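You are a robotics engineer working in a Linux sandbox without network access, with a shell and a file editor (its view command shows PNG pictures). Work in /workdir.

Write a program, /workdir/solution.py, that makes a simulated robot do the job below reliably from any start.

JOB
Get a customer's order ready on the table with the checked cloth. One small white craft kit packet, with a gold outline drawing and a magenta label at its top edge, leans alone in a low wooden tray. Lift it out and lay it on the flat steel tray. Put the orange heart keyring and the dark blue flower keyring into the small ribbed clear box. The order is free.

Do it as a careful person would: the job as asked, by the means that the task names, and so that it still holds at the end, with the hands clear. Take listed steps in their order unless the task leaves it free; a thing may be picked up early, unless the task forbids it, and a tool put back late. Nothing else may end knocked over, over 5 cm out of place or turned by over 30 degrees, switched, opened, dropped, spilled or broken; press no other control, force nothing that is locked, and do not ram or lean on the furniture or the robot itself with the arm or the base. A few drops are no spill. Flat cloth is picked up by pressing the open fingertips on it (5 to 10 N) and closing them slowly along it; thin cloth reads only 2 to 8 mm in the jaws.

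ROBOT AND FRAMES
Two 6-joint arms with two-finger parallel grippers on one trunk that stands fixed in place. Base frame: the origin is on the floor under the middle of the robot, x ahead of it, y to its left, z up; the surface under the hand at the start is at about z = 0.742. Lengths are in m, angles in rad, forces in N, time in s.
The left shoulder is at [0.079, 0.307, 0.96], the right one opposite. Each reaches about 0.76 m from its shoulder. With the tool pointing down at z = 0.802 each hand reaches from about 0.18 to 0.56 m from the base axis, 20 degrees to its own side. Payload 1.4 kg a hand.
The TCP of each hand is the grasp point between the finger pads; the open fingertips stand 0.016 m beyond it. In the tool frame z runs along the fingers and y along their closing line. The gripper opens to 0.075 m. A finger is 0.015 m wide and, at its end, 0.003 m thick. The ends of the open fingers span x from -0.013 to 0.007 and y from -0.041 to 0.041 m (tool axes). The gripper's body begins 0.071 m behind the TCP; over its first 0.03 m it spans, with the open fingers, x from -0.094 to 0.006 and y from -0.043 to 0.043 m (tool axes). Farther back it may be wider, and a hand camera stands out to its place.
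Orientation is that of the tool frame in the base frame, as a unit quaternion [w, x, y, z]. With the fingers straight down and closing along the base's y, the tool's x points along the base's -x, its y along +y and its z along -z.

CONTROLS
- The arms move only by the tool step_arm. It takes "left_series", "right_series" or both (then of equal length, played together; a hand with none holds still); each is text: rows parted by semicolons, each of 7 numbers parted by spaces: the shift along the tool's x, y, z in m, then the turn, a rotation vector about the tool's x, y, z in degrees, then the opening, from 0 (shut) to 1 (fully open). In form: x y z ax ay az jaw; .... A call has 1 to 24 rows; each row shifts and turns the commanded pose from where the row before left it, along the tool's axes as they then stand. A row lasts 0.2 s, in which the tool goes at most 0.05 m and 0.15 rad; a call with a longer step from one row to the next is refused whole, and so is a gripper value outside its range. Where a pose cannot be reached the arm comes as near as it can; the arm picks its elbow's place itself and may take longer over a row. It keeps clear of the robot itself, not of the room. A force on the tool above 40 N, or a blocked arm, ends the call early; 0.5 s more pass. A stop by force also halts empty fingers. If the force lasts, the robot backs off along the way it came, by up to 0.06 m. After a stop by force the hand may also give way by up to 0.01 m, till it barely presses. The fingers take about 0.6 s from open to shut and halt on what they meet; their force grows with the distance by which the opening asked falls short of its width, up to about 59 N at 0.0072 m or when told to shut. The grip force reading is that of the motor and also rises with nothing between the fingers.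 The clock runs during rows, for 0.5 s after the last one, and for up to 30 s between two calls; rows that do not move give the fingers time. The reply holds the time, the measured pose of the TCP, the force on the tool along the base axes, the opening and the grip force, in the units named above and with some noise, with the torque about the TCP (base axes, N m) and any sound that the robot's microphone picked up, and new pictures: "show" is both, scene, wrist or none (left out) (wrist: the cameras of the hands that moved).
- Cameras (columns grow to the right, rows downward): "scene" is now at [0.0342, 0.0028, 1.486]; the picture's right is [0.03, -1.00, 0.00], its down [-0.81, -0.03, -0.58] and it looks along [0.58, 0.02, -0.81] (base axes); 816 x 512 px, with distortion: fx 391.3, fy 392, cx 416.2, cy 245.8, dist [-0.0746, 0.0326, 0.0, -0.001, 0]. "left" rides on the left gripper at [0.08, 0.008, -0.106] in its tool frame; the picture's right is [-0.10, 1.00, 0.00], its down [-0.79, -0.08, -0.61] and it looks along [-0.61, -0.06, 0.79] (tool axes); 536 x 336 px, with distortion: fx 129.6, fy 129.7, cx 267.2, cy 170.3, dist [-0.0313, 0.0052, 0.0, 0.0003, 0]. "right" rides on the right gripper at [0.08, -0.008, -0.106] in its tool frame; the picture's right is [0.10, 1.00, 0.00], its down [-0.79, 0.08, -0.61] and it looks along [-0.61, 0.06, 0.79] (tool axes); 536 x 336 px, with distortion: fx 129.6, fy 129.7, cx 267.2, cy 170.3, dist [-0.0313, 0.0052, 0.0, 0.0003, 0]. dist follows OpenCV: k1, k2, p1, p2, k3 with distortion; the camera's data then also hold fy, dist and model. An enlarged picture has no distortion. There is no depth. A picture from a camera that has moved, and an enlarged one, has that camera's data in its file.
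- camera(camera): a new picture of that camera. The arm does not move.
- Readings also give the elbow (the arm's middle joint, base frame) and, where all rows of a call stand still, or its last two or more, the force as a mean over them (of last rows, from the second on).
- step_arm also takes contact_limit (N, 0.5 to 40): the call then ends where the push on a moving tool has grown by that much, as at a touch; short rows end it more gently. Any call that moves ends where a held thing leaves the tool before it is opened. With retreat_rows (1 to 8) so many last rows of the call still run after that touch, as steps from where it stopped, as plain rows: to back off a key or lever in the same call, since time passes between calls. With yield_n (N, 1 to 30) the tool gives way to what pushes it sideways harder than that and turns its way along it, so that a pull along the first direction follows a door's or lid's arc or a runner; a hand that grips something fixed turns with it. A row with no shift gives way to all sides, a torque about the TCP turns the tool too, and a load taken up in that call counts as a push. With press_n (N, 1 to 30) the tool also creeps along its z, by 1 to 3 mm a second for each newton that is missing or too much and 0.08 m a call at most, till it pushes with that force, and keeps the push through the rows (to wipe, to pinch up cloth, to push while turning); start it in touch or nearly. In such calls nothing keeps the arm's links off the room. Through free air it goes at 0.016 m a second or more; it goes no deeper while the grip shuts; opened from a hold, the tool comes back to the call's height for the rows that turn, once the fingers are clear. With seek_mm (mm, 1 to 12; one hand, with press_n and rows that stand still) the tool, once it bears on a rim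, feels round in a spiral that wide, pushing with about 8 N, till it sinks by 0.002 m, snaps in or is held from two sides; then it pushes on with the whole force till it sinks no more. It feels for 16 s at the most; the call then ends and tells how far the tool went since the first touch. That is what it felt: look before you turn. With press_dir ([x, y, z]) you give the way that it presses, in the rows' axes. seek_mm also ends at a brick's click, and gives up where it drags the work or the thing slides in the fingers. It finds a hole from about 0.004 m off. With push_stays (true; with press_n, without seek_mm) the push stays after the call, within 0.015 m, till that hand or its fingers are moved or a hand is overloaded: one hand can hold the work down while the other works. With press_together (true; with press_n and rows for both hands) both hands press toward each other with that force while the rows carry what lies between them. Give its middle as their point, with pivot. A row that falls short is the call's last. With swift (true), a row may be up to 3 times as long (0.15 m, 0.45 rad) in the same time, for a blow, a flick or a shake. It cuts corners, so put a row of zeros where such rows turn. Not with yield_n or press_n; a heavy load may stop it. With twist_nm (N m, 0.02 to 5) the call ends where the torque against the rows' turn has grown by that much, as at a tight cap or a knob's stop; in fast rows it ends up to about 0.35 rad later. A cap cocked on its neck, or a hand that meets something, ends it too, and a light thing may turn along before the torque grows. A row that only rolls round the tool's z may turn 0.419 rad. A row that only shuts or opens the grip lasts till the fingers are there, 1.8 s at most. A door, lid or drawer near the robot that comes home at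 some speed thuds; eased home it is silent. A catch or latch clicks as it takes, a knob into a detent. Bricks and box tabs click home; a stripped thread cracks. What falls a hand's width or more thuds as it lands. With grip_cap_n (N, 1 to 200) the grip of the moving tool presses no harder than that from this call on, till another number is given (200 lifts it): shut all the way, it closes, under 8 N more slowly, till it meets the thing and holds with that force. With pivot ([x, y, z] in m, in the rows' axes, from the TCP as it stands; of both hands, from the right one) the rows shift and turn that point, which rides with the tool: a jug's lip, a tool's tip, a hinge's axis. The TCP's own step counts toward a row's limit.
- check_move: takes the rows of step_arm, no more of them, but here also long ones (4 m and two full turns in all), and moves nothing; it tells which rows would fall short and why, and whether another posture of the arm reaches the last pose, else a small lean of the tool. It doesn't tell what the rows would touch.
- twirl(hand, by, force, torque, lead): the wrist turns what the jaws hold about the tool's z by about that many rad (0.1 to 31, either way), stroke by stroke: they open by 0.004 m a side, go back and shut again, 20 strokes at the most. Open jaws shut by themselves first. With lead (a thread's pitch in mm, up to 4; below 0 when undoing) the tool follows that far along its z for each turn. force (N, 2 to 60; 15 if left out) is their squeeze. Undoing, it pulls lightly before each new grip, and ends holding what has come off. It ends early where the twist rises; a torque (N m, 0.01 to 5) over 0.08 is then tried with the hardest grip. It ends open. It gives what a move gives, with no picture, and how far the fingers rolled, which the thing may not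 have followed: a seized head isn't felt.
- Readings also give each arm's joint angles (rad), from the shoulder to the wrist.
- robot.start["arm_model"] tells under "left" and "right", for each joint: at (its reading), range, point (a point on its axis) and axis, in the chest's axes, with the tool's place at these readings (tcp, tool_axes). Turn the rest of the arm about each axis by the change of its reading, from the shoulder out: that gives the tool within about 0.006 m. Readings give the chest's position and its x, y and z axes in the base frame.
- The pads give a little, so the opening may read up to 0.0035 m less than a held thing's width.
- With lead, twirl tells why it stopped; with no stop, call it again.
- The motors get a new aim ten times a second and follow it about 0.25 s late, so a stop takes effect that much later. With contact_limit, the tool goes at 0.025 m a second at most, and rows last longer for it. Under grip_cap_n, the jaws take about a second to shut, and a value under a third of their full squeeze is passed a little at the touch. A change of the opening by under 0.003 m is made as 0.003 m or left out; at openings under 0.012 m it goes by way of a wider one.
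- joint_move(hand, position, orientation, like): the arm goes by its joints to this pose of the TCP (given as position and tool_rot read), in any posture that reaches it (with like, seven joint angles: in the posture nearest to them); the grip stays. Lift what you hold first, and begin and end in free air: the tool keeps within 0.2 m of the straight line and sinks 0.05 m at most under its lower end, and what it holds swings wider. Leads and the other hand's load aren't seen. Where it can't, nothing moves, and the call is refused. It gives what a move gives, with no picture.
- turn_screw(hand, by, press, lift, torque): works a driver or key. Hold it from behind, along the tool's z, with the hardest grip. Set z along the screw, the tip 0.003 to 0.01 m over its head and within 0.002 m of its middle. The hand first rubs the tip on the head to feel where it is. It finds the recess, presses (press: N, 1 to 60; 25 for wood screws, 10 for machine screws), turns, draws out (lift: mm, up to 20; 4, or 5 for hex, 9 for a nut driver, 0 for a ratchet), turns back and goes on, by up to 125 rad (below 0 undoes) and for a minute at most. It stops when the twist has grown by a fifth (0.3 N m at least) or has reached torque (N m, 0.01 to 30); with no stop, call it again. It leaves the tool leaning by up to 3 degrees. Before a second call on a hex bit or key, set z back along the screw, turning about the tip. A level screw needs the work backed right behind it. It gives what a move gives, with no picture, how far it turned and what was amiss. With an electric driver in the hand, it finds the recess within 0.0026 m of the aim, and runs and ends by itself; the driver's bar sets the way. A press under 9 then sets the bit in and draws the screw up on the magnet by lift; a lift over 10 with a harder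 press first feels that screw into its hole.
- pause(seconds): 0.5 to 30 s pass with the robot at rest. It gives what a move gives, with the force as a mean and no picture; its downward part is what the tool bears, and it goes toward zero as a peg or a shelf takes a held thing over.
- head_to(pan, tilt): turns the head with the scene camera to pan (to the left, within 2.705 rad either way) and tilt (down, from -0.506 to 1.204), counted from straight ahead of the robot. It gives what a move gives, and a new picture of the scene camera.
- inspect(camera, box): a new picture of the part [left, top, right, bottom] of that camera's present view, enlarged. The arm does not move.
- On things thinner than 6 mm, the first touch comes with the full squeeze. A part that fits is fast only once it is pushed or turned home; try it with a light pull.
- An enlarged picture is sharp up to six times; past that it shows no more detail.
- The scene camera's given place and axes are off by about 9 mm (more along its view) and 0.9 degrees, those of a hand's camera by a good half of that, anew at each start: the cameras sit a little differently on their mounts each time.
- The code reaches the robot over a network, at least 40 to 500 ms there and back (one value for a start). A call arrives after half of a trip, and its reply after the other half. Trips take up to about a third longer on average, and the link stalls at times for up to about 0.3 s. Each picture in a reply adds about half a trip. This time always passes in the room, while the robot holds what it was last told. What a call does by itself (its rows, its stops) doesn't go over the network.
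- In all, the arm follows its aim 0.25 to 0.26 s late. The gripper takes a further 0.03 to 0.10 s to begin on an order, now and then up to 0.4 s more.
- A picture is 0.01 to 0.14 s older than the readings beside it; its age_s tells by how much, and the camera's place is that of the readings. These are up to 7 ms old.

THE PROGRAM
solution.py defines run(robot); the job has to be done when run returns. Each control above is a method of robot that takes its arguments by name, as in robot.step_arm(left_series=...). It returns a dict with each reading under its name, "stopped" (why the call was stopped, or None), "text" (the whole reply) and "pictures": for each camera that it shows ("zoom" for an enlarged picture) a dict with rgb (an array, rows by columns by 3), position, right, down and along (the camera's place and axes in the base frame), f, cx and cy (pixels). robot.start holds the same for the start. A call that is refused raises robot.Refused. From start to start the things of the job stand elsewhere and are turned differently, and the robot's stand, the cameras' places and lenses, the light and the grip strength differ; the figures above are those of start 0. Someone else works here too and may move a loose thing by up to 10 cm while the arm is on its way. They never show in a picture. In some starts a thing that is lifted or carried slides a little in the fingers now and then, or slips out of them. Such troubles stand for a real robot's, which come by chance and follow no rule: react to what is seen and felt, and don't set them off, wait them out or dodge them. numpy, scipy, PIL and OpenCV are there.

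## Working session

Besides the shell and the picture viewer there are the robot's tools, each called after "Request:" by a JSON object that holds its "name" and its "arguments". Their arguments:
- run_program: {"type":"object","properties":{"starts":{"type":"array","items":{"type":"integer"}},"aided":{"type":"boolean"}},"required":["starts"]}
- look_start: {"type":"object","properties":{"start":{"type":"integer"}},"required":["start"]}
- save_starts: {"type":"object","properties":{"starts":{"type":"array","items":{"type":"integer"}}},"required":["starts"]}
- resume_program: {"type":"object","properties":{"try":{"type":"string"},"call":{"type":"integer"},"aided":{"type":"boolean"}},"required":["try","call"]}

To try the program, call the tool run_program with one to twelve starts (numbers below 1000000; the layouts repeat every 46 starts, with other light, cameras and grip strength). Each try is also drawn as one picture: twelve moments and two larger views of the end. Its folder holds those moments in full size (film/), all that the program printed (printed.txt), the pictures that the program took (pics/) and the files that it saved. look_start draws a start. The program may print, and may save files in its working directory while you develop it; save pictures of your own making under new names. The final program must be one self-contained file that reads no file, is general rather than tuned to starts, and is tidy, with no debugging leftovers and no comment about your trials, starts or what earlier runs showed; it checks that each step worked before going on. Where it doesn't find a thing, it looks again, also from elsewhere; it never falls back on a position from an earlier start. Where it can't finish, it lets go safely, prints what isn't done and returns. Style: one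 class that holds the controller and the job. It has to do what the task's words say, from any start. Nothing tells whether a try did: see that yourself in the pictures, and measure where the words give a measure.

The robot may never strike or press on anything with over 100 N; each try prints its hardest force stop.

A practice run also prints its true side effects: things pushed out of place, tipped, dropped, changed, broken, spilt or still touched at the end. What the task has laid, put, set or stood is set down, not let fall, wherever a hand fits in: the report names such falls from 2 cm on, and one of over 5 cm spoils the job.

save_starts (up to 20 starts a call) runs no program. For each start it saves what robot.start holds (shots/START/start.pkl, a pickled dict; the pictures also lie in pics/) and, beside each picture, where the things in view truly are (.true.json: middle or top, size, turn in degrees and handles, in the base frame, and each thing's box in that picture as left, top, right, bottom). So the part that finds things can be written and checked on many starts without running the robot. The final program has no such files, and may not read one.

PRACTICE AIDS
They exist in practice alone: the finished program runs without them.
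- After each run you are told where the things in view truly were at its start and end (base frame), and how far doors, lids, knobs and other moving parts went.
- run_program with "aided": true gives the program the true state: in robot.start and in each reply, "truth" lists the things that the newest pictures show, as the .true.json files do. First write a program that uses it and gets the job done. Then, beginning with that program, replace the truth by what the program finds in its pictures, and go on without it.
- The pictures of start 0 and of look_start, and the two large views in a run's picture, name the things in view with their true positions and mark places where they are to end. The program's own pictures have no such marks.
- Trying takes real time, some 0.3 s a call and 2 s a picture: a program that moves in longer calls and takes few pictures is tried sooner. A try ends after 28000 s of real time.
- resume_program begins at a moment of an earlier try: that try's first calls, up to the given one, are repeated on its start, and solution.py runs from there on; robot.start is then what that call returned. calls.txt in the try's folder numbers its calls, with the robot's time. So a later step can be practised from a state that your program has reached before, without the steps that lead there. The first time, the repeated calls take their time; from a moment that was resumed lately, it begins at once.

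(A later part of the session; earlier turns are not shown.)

```bash
cd /workdir && ls && cat build.sh && wc -l src/*.py && cat src/c_job.py
```

```text
ak.py
build.sh
dev
ds.py
ed.py
g1.py
g10.py
g11.py
g12.py
g13.py
g14.py
g2.py
g3.py
g4.py
g5.py
g6.py
g7.py
g8.py
g9.py
hold.py
kin.py
lg.sh
lib.py
mont.py
pics
runs
shots
show.py
sm.py
solution.py
src
src_v1
src_v2
start0
t1.py
t10.py
t11.py
t12.py
t13.py
t14.py
t15.py
t16.py
t17.py
t18.py
t19.py
t2.py
t20.py
t21.py
t22.py
t3.py
t4.py
t5.py
t6.py
t7.py
t8.py
t9.py
tab.py
#!/bin/bash
# build.sh final | build.sh MODE
cd /workdir
cat src/a_geom.py src/b_find.py src/b2_plan.py src/c_job.py > solution.py
if [ "$1" != final ]; then cat dev/hook.py >> solution.py; echo "MODE = '$1'" >> solution.py; fi
python3 -c "import solution"
  323 src/a_geom.py
   85 src/b2_plan.py
  237 src/b_find.py
  565 src/c_job.py
 1210 total

# ---------------------------------------------------------------- the controller and the job

HANDS = ("left", "right")
PARKED = {"left": Pose(np.array([0.27, 0.47, 0.98]), pointing_down(0, 0)),
          "right": Pose(np.array([0.2, -0.52, 0.98]), pointing_down(-1.0, 0))}
SMALL_THINGS = np.array([-0.02, -0.24, 0])   # the middle of the free cloth, from the steel tray
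BERTH = 0.022                                # by how much the fingers open wider than a keyring
PRESS = 0.024                                # how far under a surface the soft arm aims, to press with about 10 N
EDGE_ON = np.array([[1.0, 0, 0], [0, 0, 1], [0, -1, 0]])   # tool axes, in the packet's, that grip its top edge
TOP_EDGE = np.array([0, -PACKET[1], -PACKET[2] / 2])
LOW_EDGE = np.array([0, PACKET[1], -PACKET[2]])
# Blocks that the fingers keep out of, each with its middle from the steel tray and its size:
# the stands at the back, and the air off the table's near edge and off its right edge.
BOUNDS = [((0.45, 0), (0.3, 1, 0.5)), ((-0.477, 0), (0.3, 1, 0.004)), ((0, -0.766), (1, 0.3, 0.004))]


class Order:
    """Positions are in the frame of the cloth's grid, except for commands, which are in that of the readings."""

    def __init__(self, robot):
        self.robot, self.reading = robot, robot.start
        self.setbacks = (RuntimeError, ValueError, cv2.error, robot.Refused)
        self.arm = {hand: arm_of(robot.start, hand) for hand in HANDS}
        self.command = {hand: self.read(hand) for hand in HANDS}
        self.opening = dict.fromkeys(HANDS, SPAN)
        self.errors = {hand: np.zeros(15) for hand in HANDS}
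        self.mount = carried(view_of(robot.start["pictures"]["right"]), inverse(self.read("right")))
        self.sightings, self.stowed = [], set()
        self.way_out = {hand: [] for hand in HANDS}
        self.pan = self.scene = self.correction = self.phase = None
        self.site = self.bounds = self.tray = self.hold = self.unseen = None

    # ------------------------------------------------------------ readings and moves

    def call(self, control, **arguments):
        reply = getattr(self.robot, control)(**arguments)
        if "right_position" in reply:
            self.reading = reply
        return reply

    def read(self, hand):
        w, x, y, z = self.reading[hand + "_tool_rot"]
        return Pose(np.array(self.reading[hand + "_position"]), Rotation.from_quat([x, y, z, w]).as_matrix())

    def joints(self, hand):
        return np.array(self.reading[hand + "_joint angles"])[JOINTS]

    def tool(self, hand):
        return true_tool(self.arm[hand], self.errors[hand], self.joints(hand))

    def joints_for(self, hand, goal, near=None):
        """The joint readings at which the tool truly is at the goal; None if there are none."""
        arm, errors = self.arm[hand], self.errors[hand]
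        goal = shifted(goal, -errors[6:9])
        q = posture(arm, goal) if near is None else solve(arm, goal, near + errors[:6])
        return None if q is None else q - errors[:6]

    def ease(self, hand, goal):
        return leeway(self.arm[hand], self.joints_for(hand, goal))

    def play(self, hand, poses, **options):
        """Commands the poses one after the other, in as many rows as the tool and the joints need."""
        arm, rows = self.arm[hand], []
        q = solve(arm, self.command[hand], self.joints(hand))
        for pose in poses:
            start, last, q = self.command[hand], q, solve(arm, pose, self.joints(hand) if q is None else q)
            swing = 0 if q is None or last is None else np.abs(q - last).max()
            count = 1 + int(max(norm(pose.p - start.p) / 0.045, norm(rotvec(start.R.T @ pose.R)) / 0.14, swing / 0.15))
            for k in range(1, count + 1):
                after = blend(start, pose, k / count)
                step, self.command[hand] = chain(inverse(self.command[hand]), after), after
                rows.append(" ".join(f"{value:.5f}" for value in (*step.p, *np.degrees(rotvec(step.R)),
                                                                  self.opening[hand] / SPAN)))
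        for first in range(0, len(rows), 24):
            reply = self.call("step_arm", **{hand + "_series": ";".join(rows[first:first + 24])}, **options)
            if reply["stopped"] or "out of reach" in reply["text"]:
                self.anchor()
                raise RuntimeError(f"the {hand} hand was stopped: {reply['stopped'] or 'out of reach'}")

    def anchor(self):
        """Commands both hands to where they are, as a stop leaves their commands in doubt."""
        for hand in HANDS:
            self.command[hand] = self.read(hand)
            with suppress(self.robot.Refused):
                self.call("joint_move", hand=hand, position=self.reading[hand + "_position"],
                          orientation=self.reading[hand + "_tool_rot"], like=self.reading[hand + "_joint angles"])

    def follow(self, hand, goals, pace=0.04):
        """Moves along straight lines through the goals, with each joint led by as much as it trails."""
        arm, here, q = self.arm[hand], self.tool(hand), self.joints(hand)
        commanded = solve(arm, self.command[hand], q)
        lead, poses = np.zeros(6) if commanded is None else np.clip(commanded - q, -4 * SLACK, 4 * SLACK), []
        for goal in goals:
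            count = 1 + int(max(norm(goal.p - here.p) / pace, norm(rotvec(here.R.T @ goal.R)) / 0.13))
            for k in range(1, count + 1):
                last, q = q, self.joints_for(hand, blend(here, goal, k / count), q)
                if leeway(arm, q) < -0.15:
                    raise RuntimeError(f"the {hand} hand can't reach that far")
                way = np.sign(q - last)
                lead = np.where((np.abs(q - last) > 0.0025) & (way * lead < SLACK), way * SLACK, lead)
                poses.append(forward(arm, np.clip(q + lead, arm.limits[:, 0] + 0.01, arm.limits[:, 1] - 0.01))[0])
            here = goal
        self.play(hand, poses)

    def settle(self, hand, goal, within=0.0015, pace=0.04):
        """Moves straight to the goal and corrects until the tool is there."""
        for _ in range(4):
            self.follow(hand, [goal], pace)
            here = self.tool(hand)
            off, askew = norm(goal.p - here.p), norm(rotvec(here.R.T @ goal.R))
            if off < within and askew < 0.02:
                break
        if off > 0.012 or askew > 0.15:
            raise RuntimeError(f"the {hand} hand doesn't get to its place")

    def travel(self, hand, goal):
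        """Moves to the goal by turning the joints evenly, never lower than the straight line."""
        start, end, low = self.joints(hand), self.joints_for(hand, goal), self.tool(hand).p[2]
        if leeway(self.arm[hand], end) < -0.05:
            raise RuntimeError(f"the {hand} hand can't reach that far")
        parts = np.linspace(0, 1, 2 + int(np.abs(end - start).max() / 0.1))[1:]
        poses = [true_tool(self.arm[hand], self.errors[hand], start + part * (end - start)) for part in parts]
        floors = low + parts * (goal.p[2] - low)
        self.follow(hand, [shifted(pose, max(0, floor - pose.p[2]) * UP) for pose, floor in zip(poses, floors)])

    def rise(self, hand, z):
        here = self.tool(hand)
        if here.p[2] < z - 0.005:
            self.follow(hand, [shifted(here, (z - here.p[2]) * UP)])

    def grip(self, hand, opening, force=20):
        """Sets the fingers and returns how far apart they come to rest."""
        self.opening[hand] = min(opening, SPAN)
        self.play(hand, [self.command[hand]], grip_cap_n=force)
        return self.reading[hand + "_opening"]

    def slide(self, touch, end):
        """Presses the right fingertips on a flat thing and takes it along."""
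        self.settle("right", shifted(touch, 0.012 * UP), 0.003)
        self.follow("right", [shifted(touch, -PRESS * UP), shifted(end, -PRESS * UP)], 0.005)
        self.rise("right", end.p[2] + 0.07)

    def holding(self):
        """Whether the right fingers are shut and press on something."""
        return (self.opening["right"] == 0 and self.grip("right", 0, 25) > 0.003
                and self.reading["right_finger_force"] > 5)

    def set_down(self):
        """Lowers what the right hand still holds until it rests, and lets it go."""
        if self.holding():
            fall = self.tool("right").p[2] - TABLE - TIP
            with suppress(RuntimeError):
                self.play("right", [shifted(self.command["right"], -fall * UP)], contact_limit=8)
            self.way_out["right"] = [chain(self.tool("right"), Pose(-0.05 * UP, np.eye(3)))]
            self.grip("right", self.reading["right_opening"] + 0.016)

    def park(self, hand):
        way, self.way_out[hand] = self.way_out[hand], []
        if way:
            self.follow(hand, way, 0.02)
        if norm(self.tool(hand).p - PARKED[hand].p) > 0.05:
            self.rise(hand, TABLE + 0.13)
            self.travel(hand, PARKED[hand])

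    # ------------------------------------------------------------ looking

    def enlarged(self, camera, view, correction, centres, half):
        """A picture of the cubes about the centres, from the camera whose true view and correction are given."""
        corners = np.reshape(centres, (-1, 1, 3)) + half * (2 * np.array(list(np.ndindex(2, 2, 2))) - 1)
        pixels, size = project(view, corners.reshape(-1, 3)), np.array(view.rgb.shape[1::-1])
        low = np.clip(pixels.min(0), 0, size - 40)
        high = np.clip(pixels.max(0), low + 40, size)
        reply = self.call("inspect", camera=camera, box=[int(value) for value in (*low, *high)])
        return carried(view_of(reply["pictures"]["zoom"]), correction)

    def scene_look(self, centre, half):
        return self.enlarged("scene", self.scene, self.correction, centre, half)

    def aim_head(self, pan):
        """Turns the head and finds the true pose of its camera from the cloth."""
        self.pan, nominal = None, view_of(self.call("head_to", pan=pan, tilt=0.95)["pictures"]["scene"])
        centre = np.array([0.56, -0.15, TABLE])
        view = self.enlarged("scene", nominal, Pose(np.zeros(3), np.eye(3)), centre, [0.22, 0.22, 0])
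        found = register(view, centre, 0.22, self.phase)
        if found is None:
            raise RuntimeError("the checked cloth isn't in sight")
        self.phase, self.correction = found[1], chain(found[0], inverse(view))
        self.pan, self.scene = pan, carried(nominal, self.correction)

    def sight(self):
        """Takes a picture with the right hand; returns its view and its correction, and notes where it is."""
        nominal, q = view_of(self.call("camera", camera="right")["pictures"]["right"]), self.joints("right")
        view = nominal._replace(**true_camera(self.arm["right"], self.errors["right"], q, self.mount)._asdict())
        ahead = view.p[:2] + 0.08 * view.R[:2, 2]
        centre = np.clip(ahead, self.site[:2] + [-0.05, -0.3], self.site[:2] + [0.02, -0.2])
        found = register(view, centre, 0.16, self.phase, self.tool("right").p)
        if found is not None:
            view = found[0]
            self.sightings.append((q, view))
        return view, chain(view, inverse(nominal)), found is not None

    def hand_look(self, centre, half):
        """An enlarged picture from the right hand, which also refines the errors of its readings."""
        view, correction, sure = self.sight()
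        if sure:
            self.errors["right"] = fit_errors(self.arm["right"], self.mount, self.sightings, self.errors["right"])
        return self.enlarged("right", view, correction, centre, half)

    def calibrate(self):
        """Shows the cloth to the right hand from several sides and works out the errors of its readings."""
        down = [((-0.08, -0.22, 0.13), pointing_down(1.0, 0.1)), ((-0.04, -0.28, 0.14), pointing_down(0.6, 0.5)),
                ((-0.04, -0.28, 0.14), pointing_down(-0.6, 0.5)), ((-0.08, -0.22, 0.13), pointing_down(-1.0, 0.1))]
        level = [((-0.04, -0.2, 0.16), packet_axes(0.4, 0.4) @ EDGE_ON),
                 ((-0.04, -0.12, 0.18), packet_axes(0.95, 0.35) @ EDGE_ON),
                 ((-0.06, -0.07, 0.16), packet_axes(0.1, 0.5) @ EDGE_ON)]
        places = self.see_small_things()[1]
        for offset, R in level[::-1] + down[::-1]:
            self.travel("right", Pose(self.site + offset, R))
            self.sight()
        if len(self.sightings) < 4:
            raise RuntimeError("the right hand doesn't see enough of the cloth")
        errors = fit_errors(self.arm["right"], self.mount, self.sightings)
        views = [view._replace(**true_camera(self.arm["right"], errors, q, self.mount)._asdict())
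                 for q, view in self.sightings]
        errors[6:8] += CHECK * squares_off(views, places)
        self.errors["right"], self.errors["left"][6:9] = errors, errors[6:9]

    def see_tray(self):
        centre = np.array([0.5, 0.03, TABLE]) if self.site is None else self.site
        tray = find_tray(self.scene_look(centre, [0.26, 0.24, 0]), self.phase, centre, 0.14, self.tray)
        if tray is None:
            raise RuntimeError("the steel tray isn't in sight")
        self.tray = tray

    def prepare(self):
        """Takes the steel tray's first place as the site that the table's layout is reckoned from."""
        self.park("right")
        self.see_tray()
        self.site, self.sightings = lying(self.tray).p, []
        self.bounds = [(np.r_[self.site[:2] + middle, 0], size) for middle, size in BOUNDS]
        self.calibrate()

    # ------------------------------------------------------------ the keyrings

    def loose_charms(self, view, box):
        """The places of the keyrings that the view shows on the cloth."""
        places = {charm.name: find_charm(view, charm, self.site + SMALL_THINGS, 0.26) for charm in (HEART, FLOWER)}
        return {name: place for name, place in places.items()
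                if place is not None and gap_to(box, BOX, [lying(place).p]) > 0}

    def see_small_things(self):
        self.park("right")
        view = self.scene_look(self.site + SMALL_THINGS, [0.2, 0.24, 0.01])
        box = find_box(view, self.phase, self.site + SMALL_THINGS, 0.18)
        if box is None:
< truncated lines 327-340 >
..., blocks):
        """Draws a keyring away from what it lies next to, with the shut fingertips on top of it."""
        outline = placed(lying(place), charm_points(charm))
        way = max((spin(angle) @ [0.03, 0, 0] for angle in ROUND[::8]),
                  key=lambda way: min(gap_to(*block, outline + way) for block in blocks))
        touch = max(touches(lying(place).p + 0.007 * UP), key=lambda pose: self.reach_merit(pose, 0, blocks))
        self.opening["right"] = 0
        self.travel("right", shifted(touch, 0.07 * UP))
        self.slide(touch, shifted(touch, way))

    def see_charm(self, charm, expected):
        """A keyring's place as the hand sees it; the head's word counts once it has twice shown it at one place."""
        place = find_charm(self.hand_look(lying(expected).p, [0.07, 0.07, 0]), charm, expected, 0.09)
        if place is not None:
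            return place
        last, self.unseen = self.unseen, expected
        if last is None or norm(last[:2] - expected[:2]) > 0.005:
            raise RuntimeError(f"the {charm.name} isn't where it was")
        return expected

    def pick_charm(self, charm, place, blocks):
        """Takes a keyring off the cloth; returns its outline in the tool frame."""
        for _ in range(5):
            pinch, width = self.choose_pinch(charm, place, blocks)
            goal = chain(lying(place), pinch)
            cramped = min(gap_to(*block, placed(goal, hand_points(width + BERTH))) for block in blocks) < 0
            if cramped:
                self.drag_charm(charm, place, blocks)
            else:
                self.opening["right"] = width + BERTH
                self.travel("right", shifted(goal, 0.07 * UP))
            expected, place = place, self.see_charm(charm, place)
            moved, turned = norm(place[:2] - expected[:2]), abs(wrap(place[2] - expected[2], 2 * np.pi))
            if not cramped and moved < 0.008 and turned < 0.25:
                break
        else:
            raise RuntimeError(f"the fingers find no room about the {charm.name}")
        goal = chain(lying(place), pinch)
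        self.settle("right", shifted(goal, 0.014 * UP))
        self.follow("right", [shifted(goal, -0.003 * UP)], 0.006)
        if self.tool("right").p[2] > goal.p[2] + 0.008:
            raise RuntimeError("the fingers came down on something")
        gap = self.grip("right", 0)
        if abs(gap - width) > 0.004:
            self.grip("right", gap + 0.012)
            raise RuntimeError(f"the fingers missed the {charm.name}")
        return placed(chain(inverse(self.tool("right")), lying(place)), charm_points(charm))

    def choose_drop(self, box, load, opening):
        """The pose in the box's frame that leaves room at its walls, is easily reached and keeps the load level."""
        def merit(drop):
            pose = chain(lying(box), drop[0])
            fit = 100 * min(drop[1], 0.007) - 10 * np.ptp(load @ pose.R[2])
            return fit + self.reach_merit(pose, opening, self.bounds)

        return max(drops(load, opening), key=merit)[0]

    def look_into(self, box):
        return self.hand_look(lying(box).p + 0.02 * UP, [0.08, 0.08, 0.02])

    def drop_charm(self, load, box):
        """Lets the held keyring go low in the box; returns where the box stands."""
        width = self.reading["right_opening"]
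        opening = width + 0.007
        self.rise("right", self.tool("right").p[2] + 0.075)
        for _ in range(3):
            drop = self.choose_drop(box, load, opening)
            self.travel("right", chain(lying(box, TABLE + 0.062), drop))
            view, expected = self.look_into(box), box
            box = find_box(view, self.phase, expected, 0.03)
            if box is None:
                box = find_box(view, self.phase, expected, 0.12)
            if box is None:
                raise RuntimeError("the clear box isn't where it was")
            change = np.r_[box[:2] - expected[:2], wrap(box[2] - expected[2], np.pi / 2)]
            if norm(change[:2]) < 0.02:
                break
        else:
            raise RuntimeError("the clear box doesn't stay in one place")
        box = expected + change / 2
        goal = chain(lying(box), drop)
        self.settle("right", shifted(goal, 0.05 * UP), 0.002)
        if abs(self.reading["right_opening"] - width) > 0.004:
            raise RuntimeError("the keyring has slid in the fingers")
        self.follow("right", [goal], 0.012)
        if norm(self.tool("right").p - goal.p) > 0.009:
            raise RuntimeError("the keyring catches on the box")
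        self.grip("right", opening)
        self.follow("right", [shifted(goal, 0.08 * UP)], 0.015)
        return box

    def put_back(self, pose):
        """Sets a held keyring down where it was taken."""
        self.rise("right", pose.p[2] + 0.075)
        self.travel("right", shifted(pose, 0.075 * UP))
        self.follow("right", [shifted(pose, 0.002 * UP)], 0.012)
        self.grip("right", self.reading["right_opening"] + 0.012)

    def stow(self, charm):
        """Sees to it that the keyring lies in the box."""
        self.set_down()
        box, places = self.see_small_things()
        if charm.name not in places:
            if charm.name in self.stowed:
                return
            self.opening["right"] = SPAN
            self.travel("right", chain(lying(box, TABLE + 0.1), self.choose_drop(box, np.zeros((1, 3)), 0.04)))
            places = self.loose_charms(self.hand_look(self.site + SMALL_THINGS, [0.2, 0.2, 0]), box)
        self.stowed.discard(charm.name)
        place = places.pop(charm.name, None)
        if place is not None:
            others = [(np.r_[placed(lying(other), [0.008, 0, 0])[:2], other[2]], (0.032, 0.022, 0.008))
                      for other in places.values()]
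            load = self.pick_charm(charm, place, [(box, BOX), (self.tray, TRAY)] + others + self.bounds)
            taken = self.tool("right")
            try:
                box = self.drop_charm(load, box)
            finally:
                if self.holding():
                    self.put_back(taken)
        if not shows_in_box(self.look_into(box), charm, box):
            raise RuntimeError(f"the {charm.name} doesn't show in the box")
        self.stowed.add(charm.name)

    # ------------------------------------------------------------ the packet

    def see_packet(self, guesses=(), ties=None):
        """The packet's pose, looked for about the guesses or else all around the trays; None if it doesn't show."""
        if guesses:
            view = self.scene_look([placed(guess, np.r_[LABEL, BORDER]) for guess in guesses], 0.025)
        else:
            view = self.scene_look(self.site + [0, 0.07, 0.06], [0.22, 0.33, 0.05])
        return find_packet(view, guesses, ties)

    def push_up(self, packet):
        """The left hand pushes the packet's lower half in until its top edge stands clear, and stays there."""
        heading = packet_angles(packet)[0]
        rest, inward = placed(packet, TOP_EDGE), spin(heading) @ [-1, 0, 0]
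        finger = hung(placed(packet, [-0.006, 0.075, 0]), [0, 0, TIP], pointing_down(heading - np.pi / 2, 0.35))
        floor = placed(packet, LOW_EDGE)[2]

        def ties(pose):
            corners = placed(pose, LOW_EDGE + [[PACKET[0], 0, 0], [-PACKET[0], 0, 0]])
            return np.r_[500 * (corners[:, 2] - floor), 200 * (placed(inverse(pose), rest)[2] - TOP_EDGE[2])]

        self.opening["left"] = 0
        self.travel("left", shifted(finger, 0.12 * UP))
        self.way_out["left"] = [shifted(finger, 0.01 * UP), shifted(finger, 0.12 * UP)]
        self.follow("left", [shifted(finger, 0.03 * UP)])
        self.follow("left", [finger], 0.01)
        pushed, wanted = 0, 0.035
        while pushed < 0.1:
            pushed += wanted
            self.follow("left", [shifted(finger, pushed * inward)], 0.008)
            feet = [placed(packet, LOW_EDGE) + share * wanted * inward for share in (0, 0.4, 0.8, 1.2)]
            packet = self.see_packet([hung(foot, LOW_EDGE, packet_axes(heading, np.arctan2(
                (rest - foot)[2], (rest - foot) @ inward))) for foot in feet], ties)
            if packet is None:
                raise RuntimeError("the packet isn't in sight beside the left hand")
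            wanted = 0.75 * (0.05 - norm(placed(packet, TOP_EDGE) - rest))
            if wanted < 0.007:
                return packet
        raise RuntimeError("the packet doesn't slide up its support")

    def take_packet(self, packet):
        """The right hand takes the packet by its top edge, and the left one withdraws."""
        packet = self.push_up(packet)
        self.hold = Pose(TOP_EDGE + [0.01, 0.018, 0], spin(np.radians(-10)) @ EDGE_ON)
        axes = packet_axes(packet_angles(packet)[0], np.radians(15))
        goal = chain(hung(placed(packet, TOP_EDGE), TOP_EDGE, axes), self.hold)
        near, far = shifted(goal, -0.05 * goal.R[:, 2]), Pose(goal.p + [-0.08, -0.18, 0.02], spin(-0.6) @ goal.R)
        self.opening["right"] = 0.066
        self.travel("right", far)
        self.way_out["right"] = [near, far]
        self.follow("right", [near])
        self.settle("right", shifted(goal, -0.03 * goal.R[:, 2]), 0.002)
        self.settle("right", goal, 0.002, 0.01)
        self.grip("right", 0, 25)
        if not self.holding():
            raise RuntimeError("the fingers missed the packet")
        self.way_out["left"] = [shifted(self.tool("left"), [-0.03, 0, 0.12] + 0.06 * axes[:, 1] * [1, 1, 0])]

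    def see_hold(self):
        """Looks how the packet sits in the right hand; returns its pose."""
        packet = chain(self.tool("right"), inverse(self.hold))
        packet = self.see_packet([packet]) or packet
        self.hold = chain(inverse(packet), self.tool("right"))
        return packet

    def lay_packet(self):
        """Swings the held packet over the steel tray, sets its far edge down and lets the near one down."""
        self.park("left")
        heading = np.degrees(packet_angles(self.see_hold())[0])
        way = [((0.015, 0.2, 0.218), 90, 10), ((-0.015, 0.15, 0.218), 60, 10), ((-0.03, 0.08, 0.213), 30, 12),
               ((-0.025, -0.005, 0.198), 0, 18)]
        self.way_out["right"] = []
        self.follow("right", [chain(Pose(self.site + at, packet_axes(*np.radians(angles))), self.hold)
                              for at, *angles in way if angles[0] < max(heading, 0) + 15], 0.025)
        foot = placed(lying(self.tray), [PACKET[1] - 0.006, 0.002, TRAY[2] - 0.001])
        leaning = hung(foot, LOW_EDGE, packet_axes(self.tray[2], np.radians(25)))
        for height in (0.06, 0.02):
            self.settle("right", chain(shifted(leaning, height * UP), self.hold), 0.004, 0.025)
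            self.see_hold()
        self.settle("right", chain(leaning, self.hold), 0.003, 0.008)

        def lowered(part, opening):
            packet = hung(foot, LOW_EDGE, packet_axes(self.tray[2], np.radians(25 - 20.5 * part)))
            R = packet_axes(self.tray[2], np.radians(25 + 25 * part))
            edge = placed(packet, [self.hold.p[0], -PACKET[1], -PACKET[2]])
            return Pose(edge + R @ [0, 0.011, opening / 2], R @ spin(np.radians(-10 + 15 * part)) @ EDGE_ON)

        self.way_out["right"] = [lowered(1, 0.05), shifted(lowered(1, 0.05), [-0.025, 0, 0.003])]
        for opening in (0.02, 0.035, 0.05):
            self.opening["right"] = opening
            self.follow("right", [lowered(0, opening)], 0.004)
        self.follow("right", [lowered(part, 0.05) for part in np.linspace(0.1, 1, 10)], 0.01)
        self.follow("right", self.way_out["right"][1:], 0.005)
        self.way_out["right"] = []

    def slide_packet(self, packet):
        """Slides a packet that lies askew to the middle of the steel tray, with the open fingertips on it."""
        turn = spin(wrap(self.tray[2] - packet_angles(packet)[0], np.pi))

        def moved(touch):
            return Pose(lying(self.tray, packet.p[2]).p + turn @ (touch.p - packet.p), turn @ touch.R)

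        def merit(touch):
            ease = min(self.ease("right", touch), self.ease("right", moved(touch)))
            return ease_merit(ease) - 3 * abs(touch.R[:, 1] @ packet.R[:, 2]) - 0.3 * touch.R[0, 0] - touch.R[2, 2]

        touch = max(touches(packet.p), key=merit)
        self.opening["right"] = SPAN
        self.travel("right", shifted(touch, 0.12 * UP))
        self.slide(touch, moved(touch))

    def find_free_packet(self):
        """Takes both hands away and looks for the packet."""
        if self.opening["right"] == 0:
            self.grip("right", 0.055)
        self.park("right")
        self.park("left")
        self.see_tray()
        packet = self.see_packet()
        if packet is None:
            raise RuntimeError("the packet isn't in sight")
        return self.see_packet([packet]) or packet

    def serve_packet(self):
        """Sees to it that the packet lies flat in the middle of the steel tray."""
        for _ in range(5):
            if self.holding():
                self.lay_packet()
            packet = self.find_free_packet()
            heading, slope = packet_angles(packet)
            off = norm(packet.p[:2] - self.tray[:2])
            if packet.R[2, 2] > 0.98 and off < 0.02 and abs(wrap(heading - self.tray[2], np.pi)) < 0.17:
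                return
            if slope > 0.5 and abs(heading - np.pi / 2) < 0.25:
                self.take_packet(packet)
            elif packet.R[2, 2] > 0.9 and off < 0.13:
                self.slide_packet(packet)
            else:
                raise RuntimeError("the packet lies where the hands can't get at it")
        raise RuntimeError("the packet doesn't come to lie on the steel tray")

    # ------------------------------------------------------------ the job

    def attempt(self, step, *arguments):
        """Tries a step several times, with the head turned another way now and then; tells whether it got done."""
        for pan in (0, 0, 0, -0.2, 0.2, 0):
            try:
                if pan != self.pan and not self.holding():
                    self.park("right")
                    self.aim_head(pan)
                step(*arguments)
                return True
            except self.setbacks as setback:
                print("Setback:", setback)
        for retreat in (self.set_down, lambda: self.park("right"), lambda: self.park("left")):
            with suppress(*self.setbacks):
                retreat()
        return False

    def fulfil(self):
        tasks = {f"putting the {charm.name} into the box": (self.stow, charm) for charm in (HEART, FLOWER)}
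        tasks["laying the packet on the steel tray"] = (self.serve_packet,)
        undone = list(tasks)
        if self.attempt(self.prepare):
            for _ in range(2):
                undone = [name for name, task in tasks.items() if not self.attempt(*task)]
        for name in undone:
            print("Not done:", name)


def run(robot):
    Order(robot).fulfil()
```

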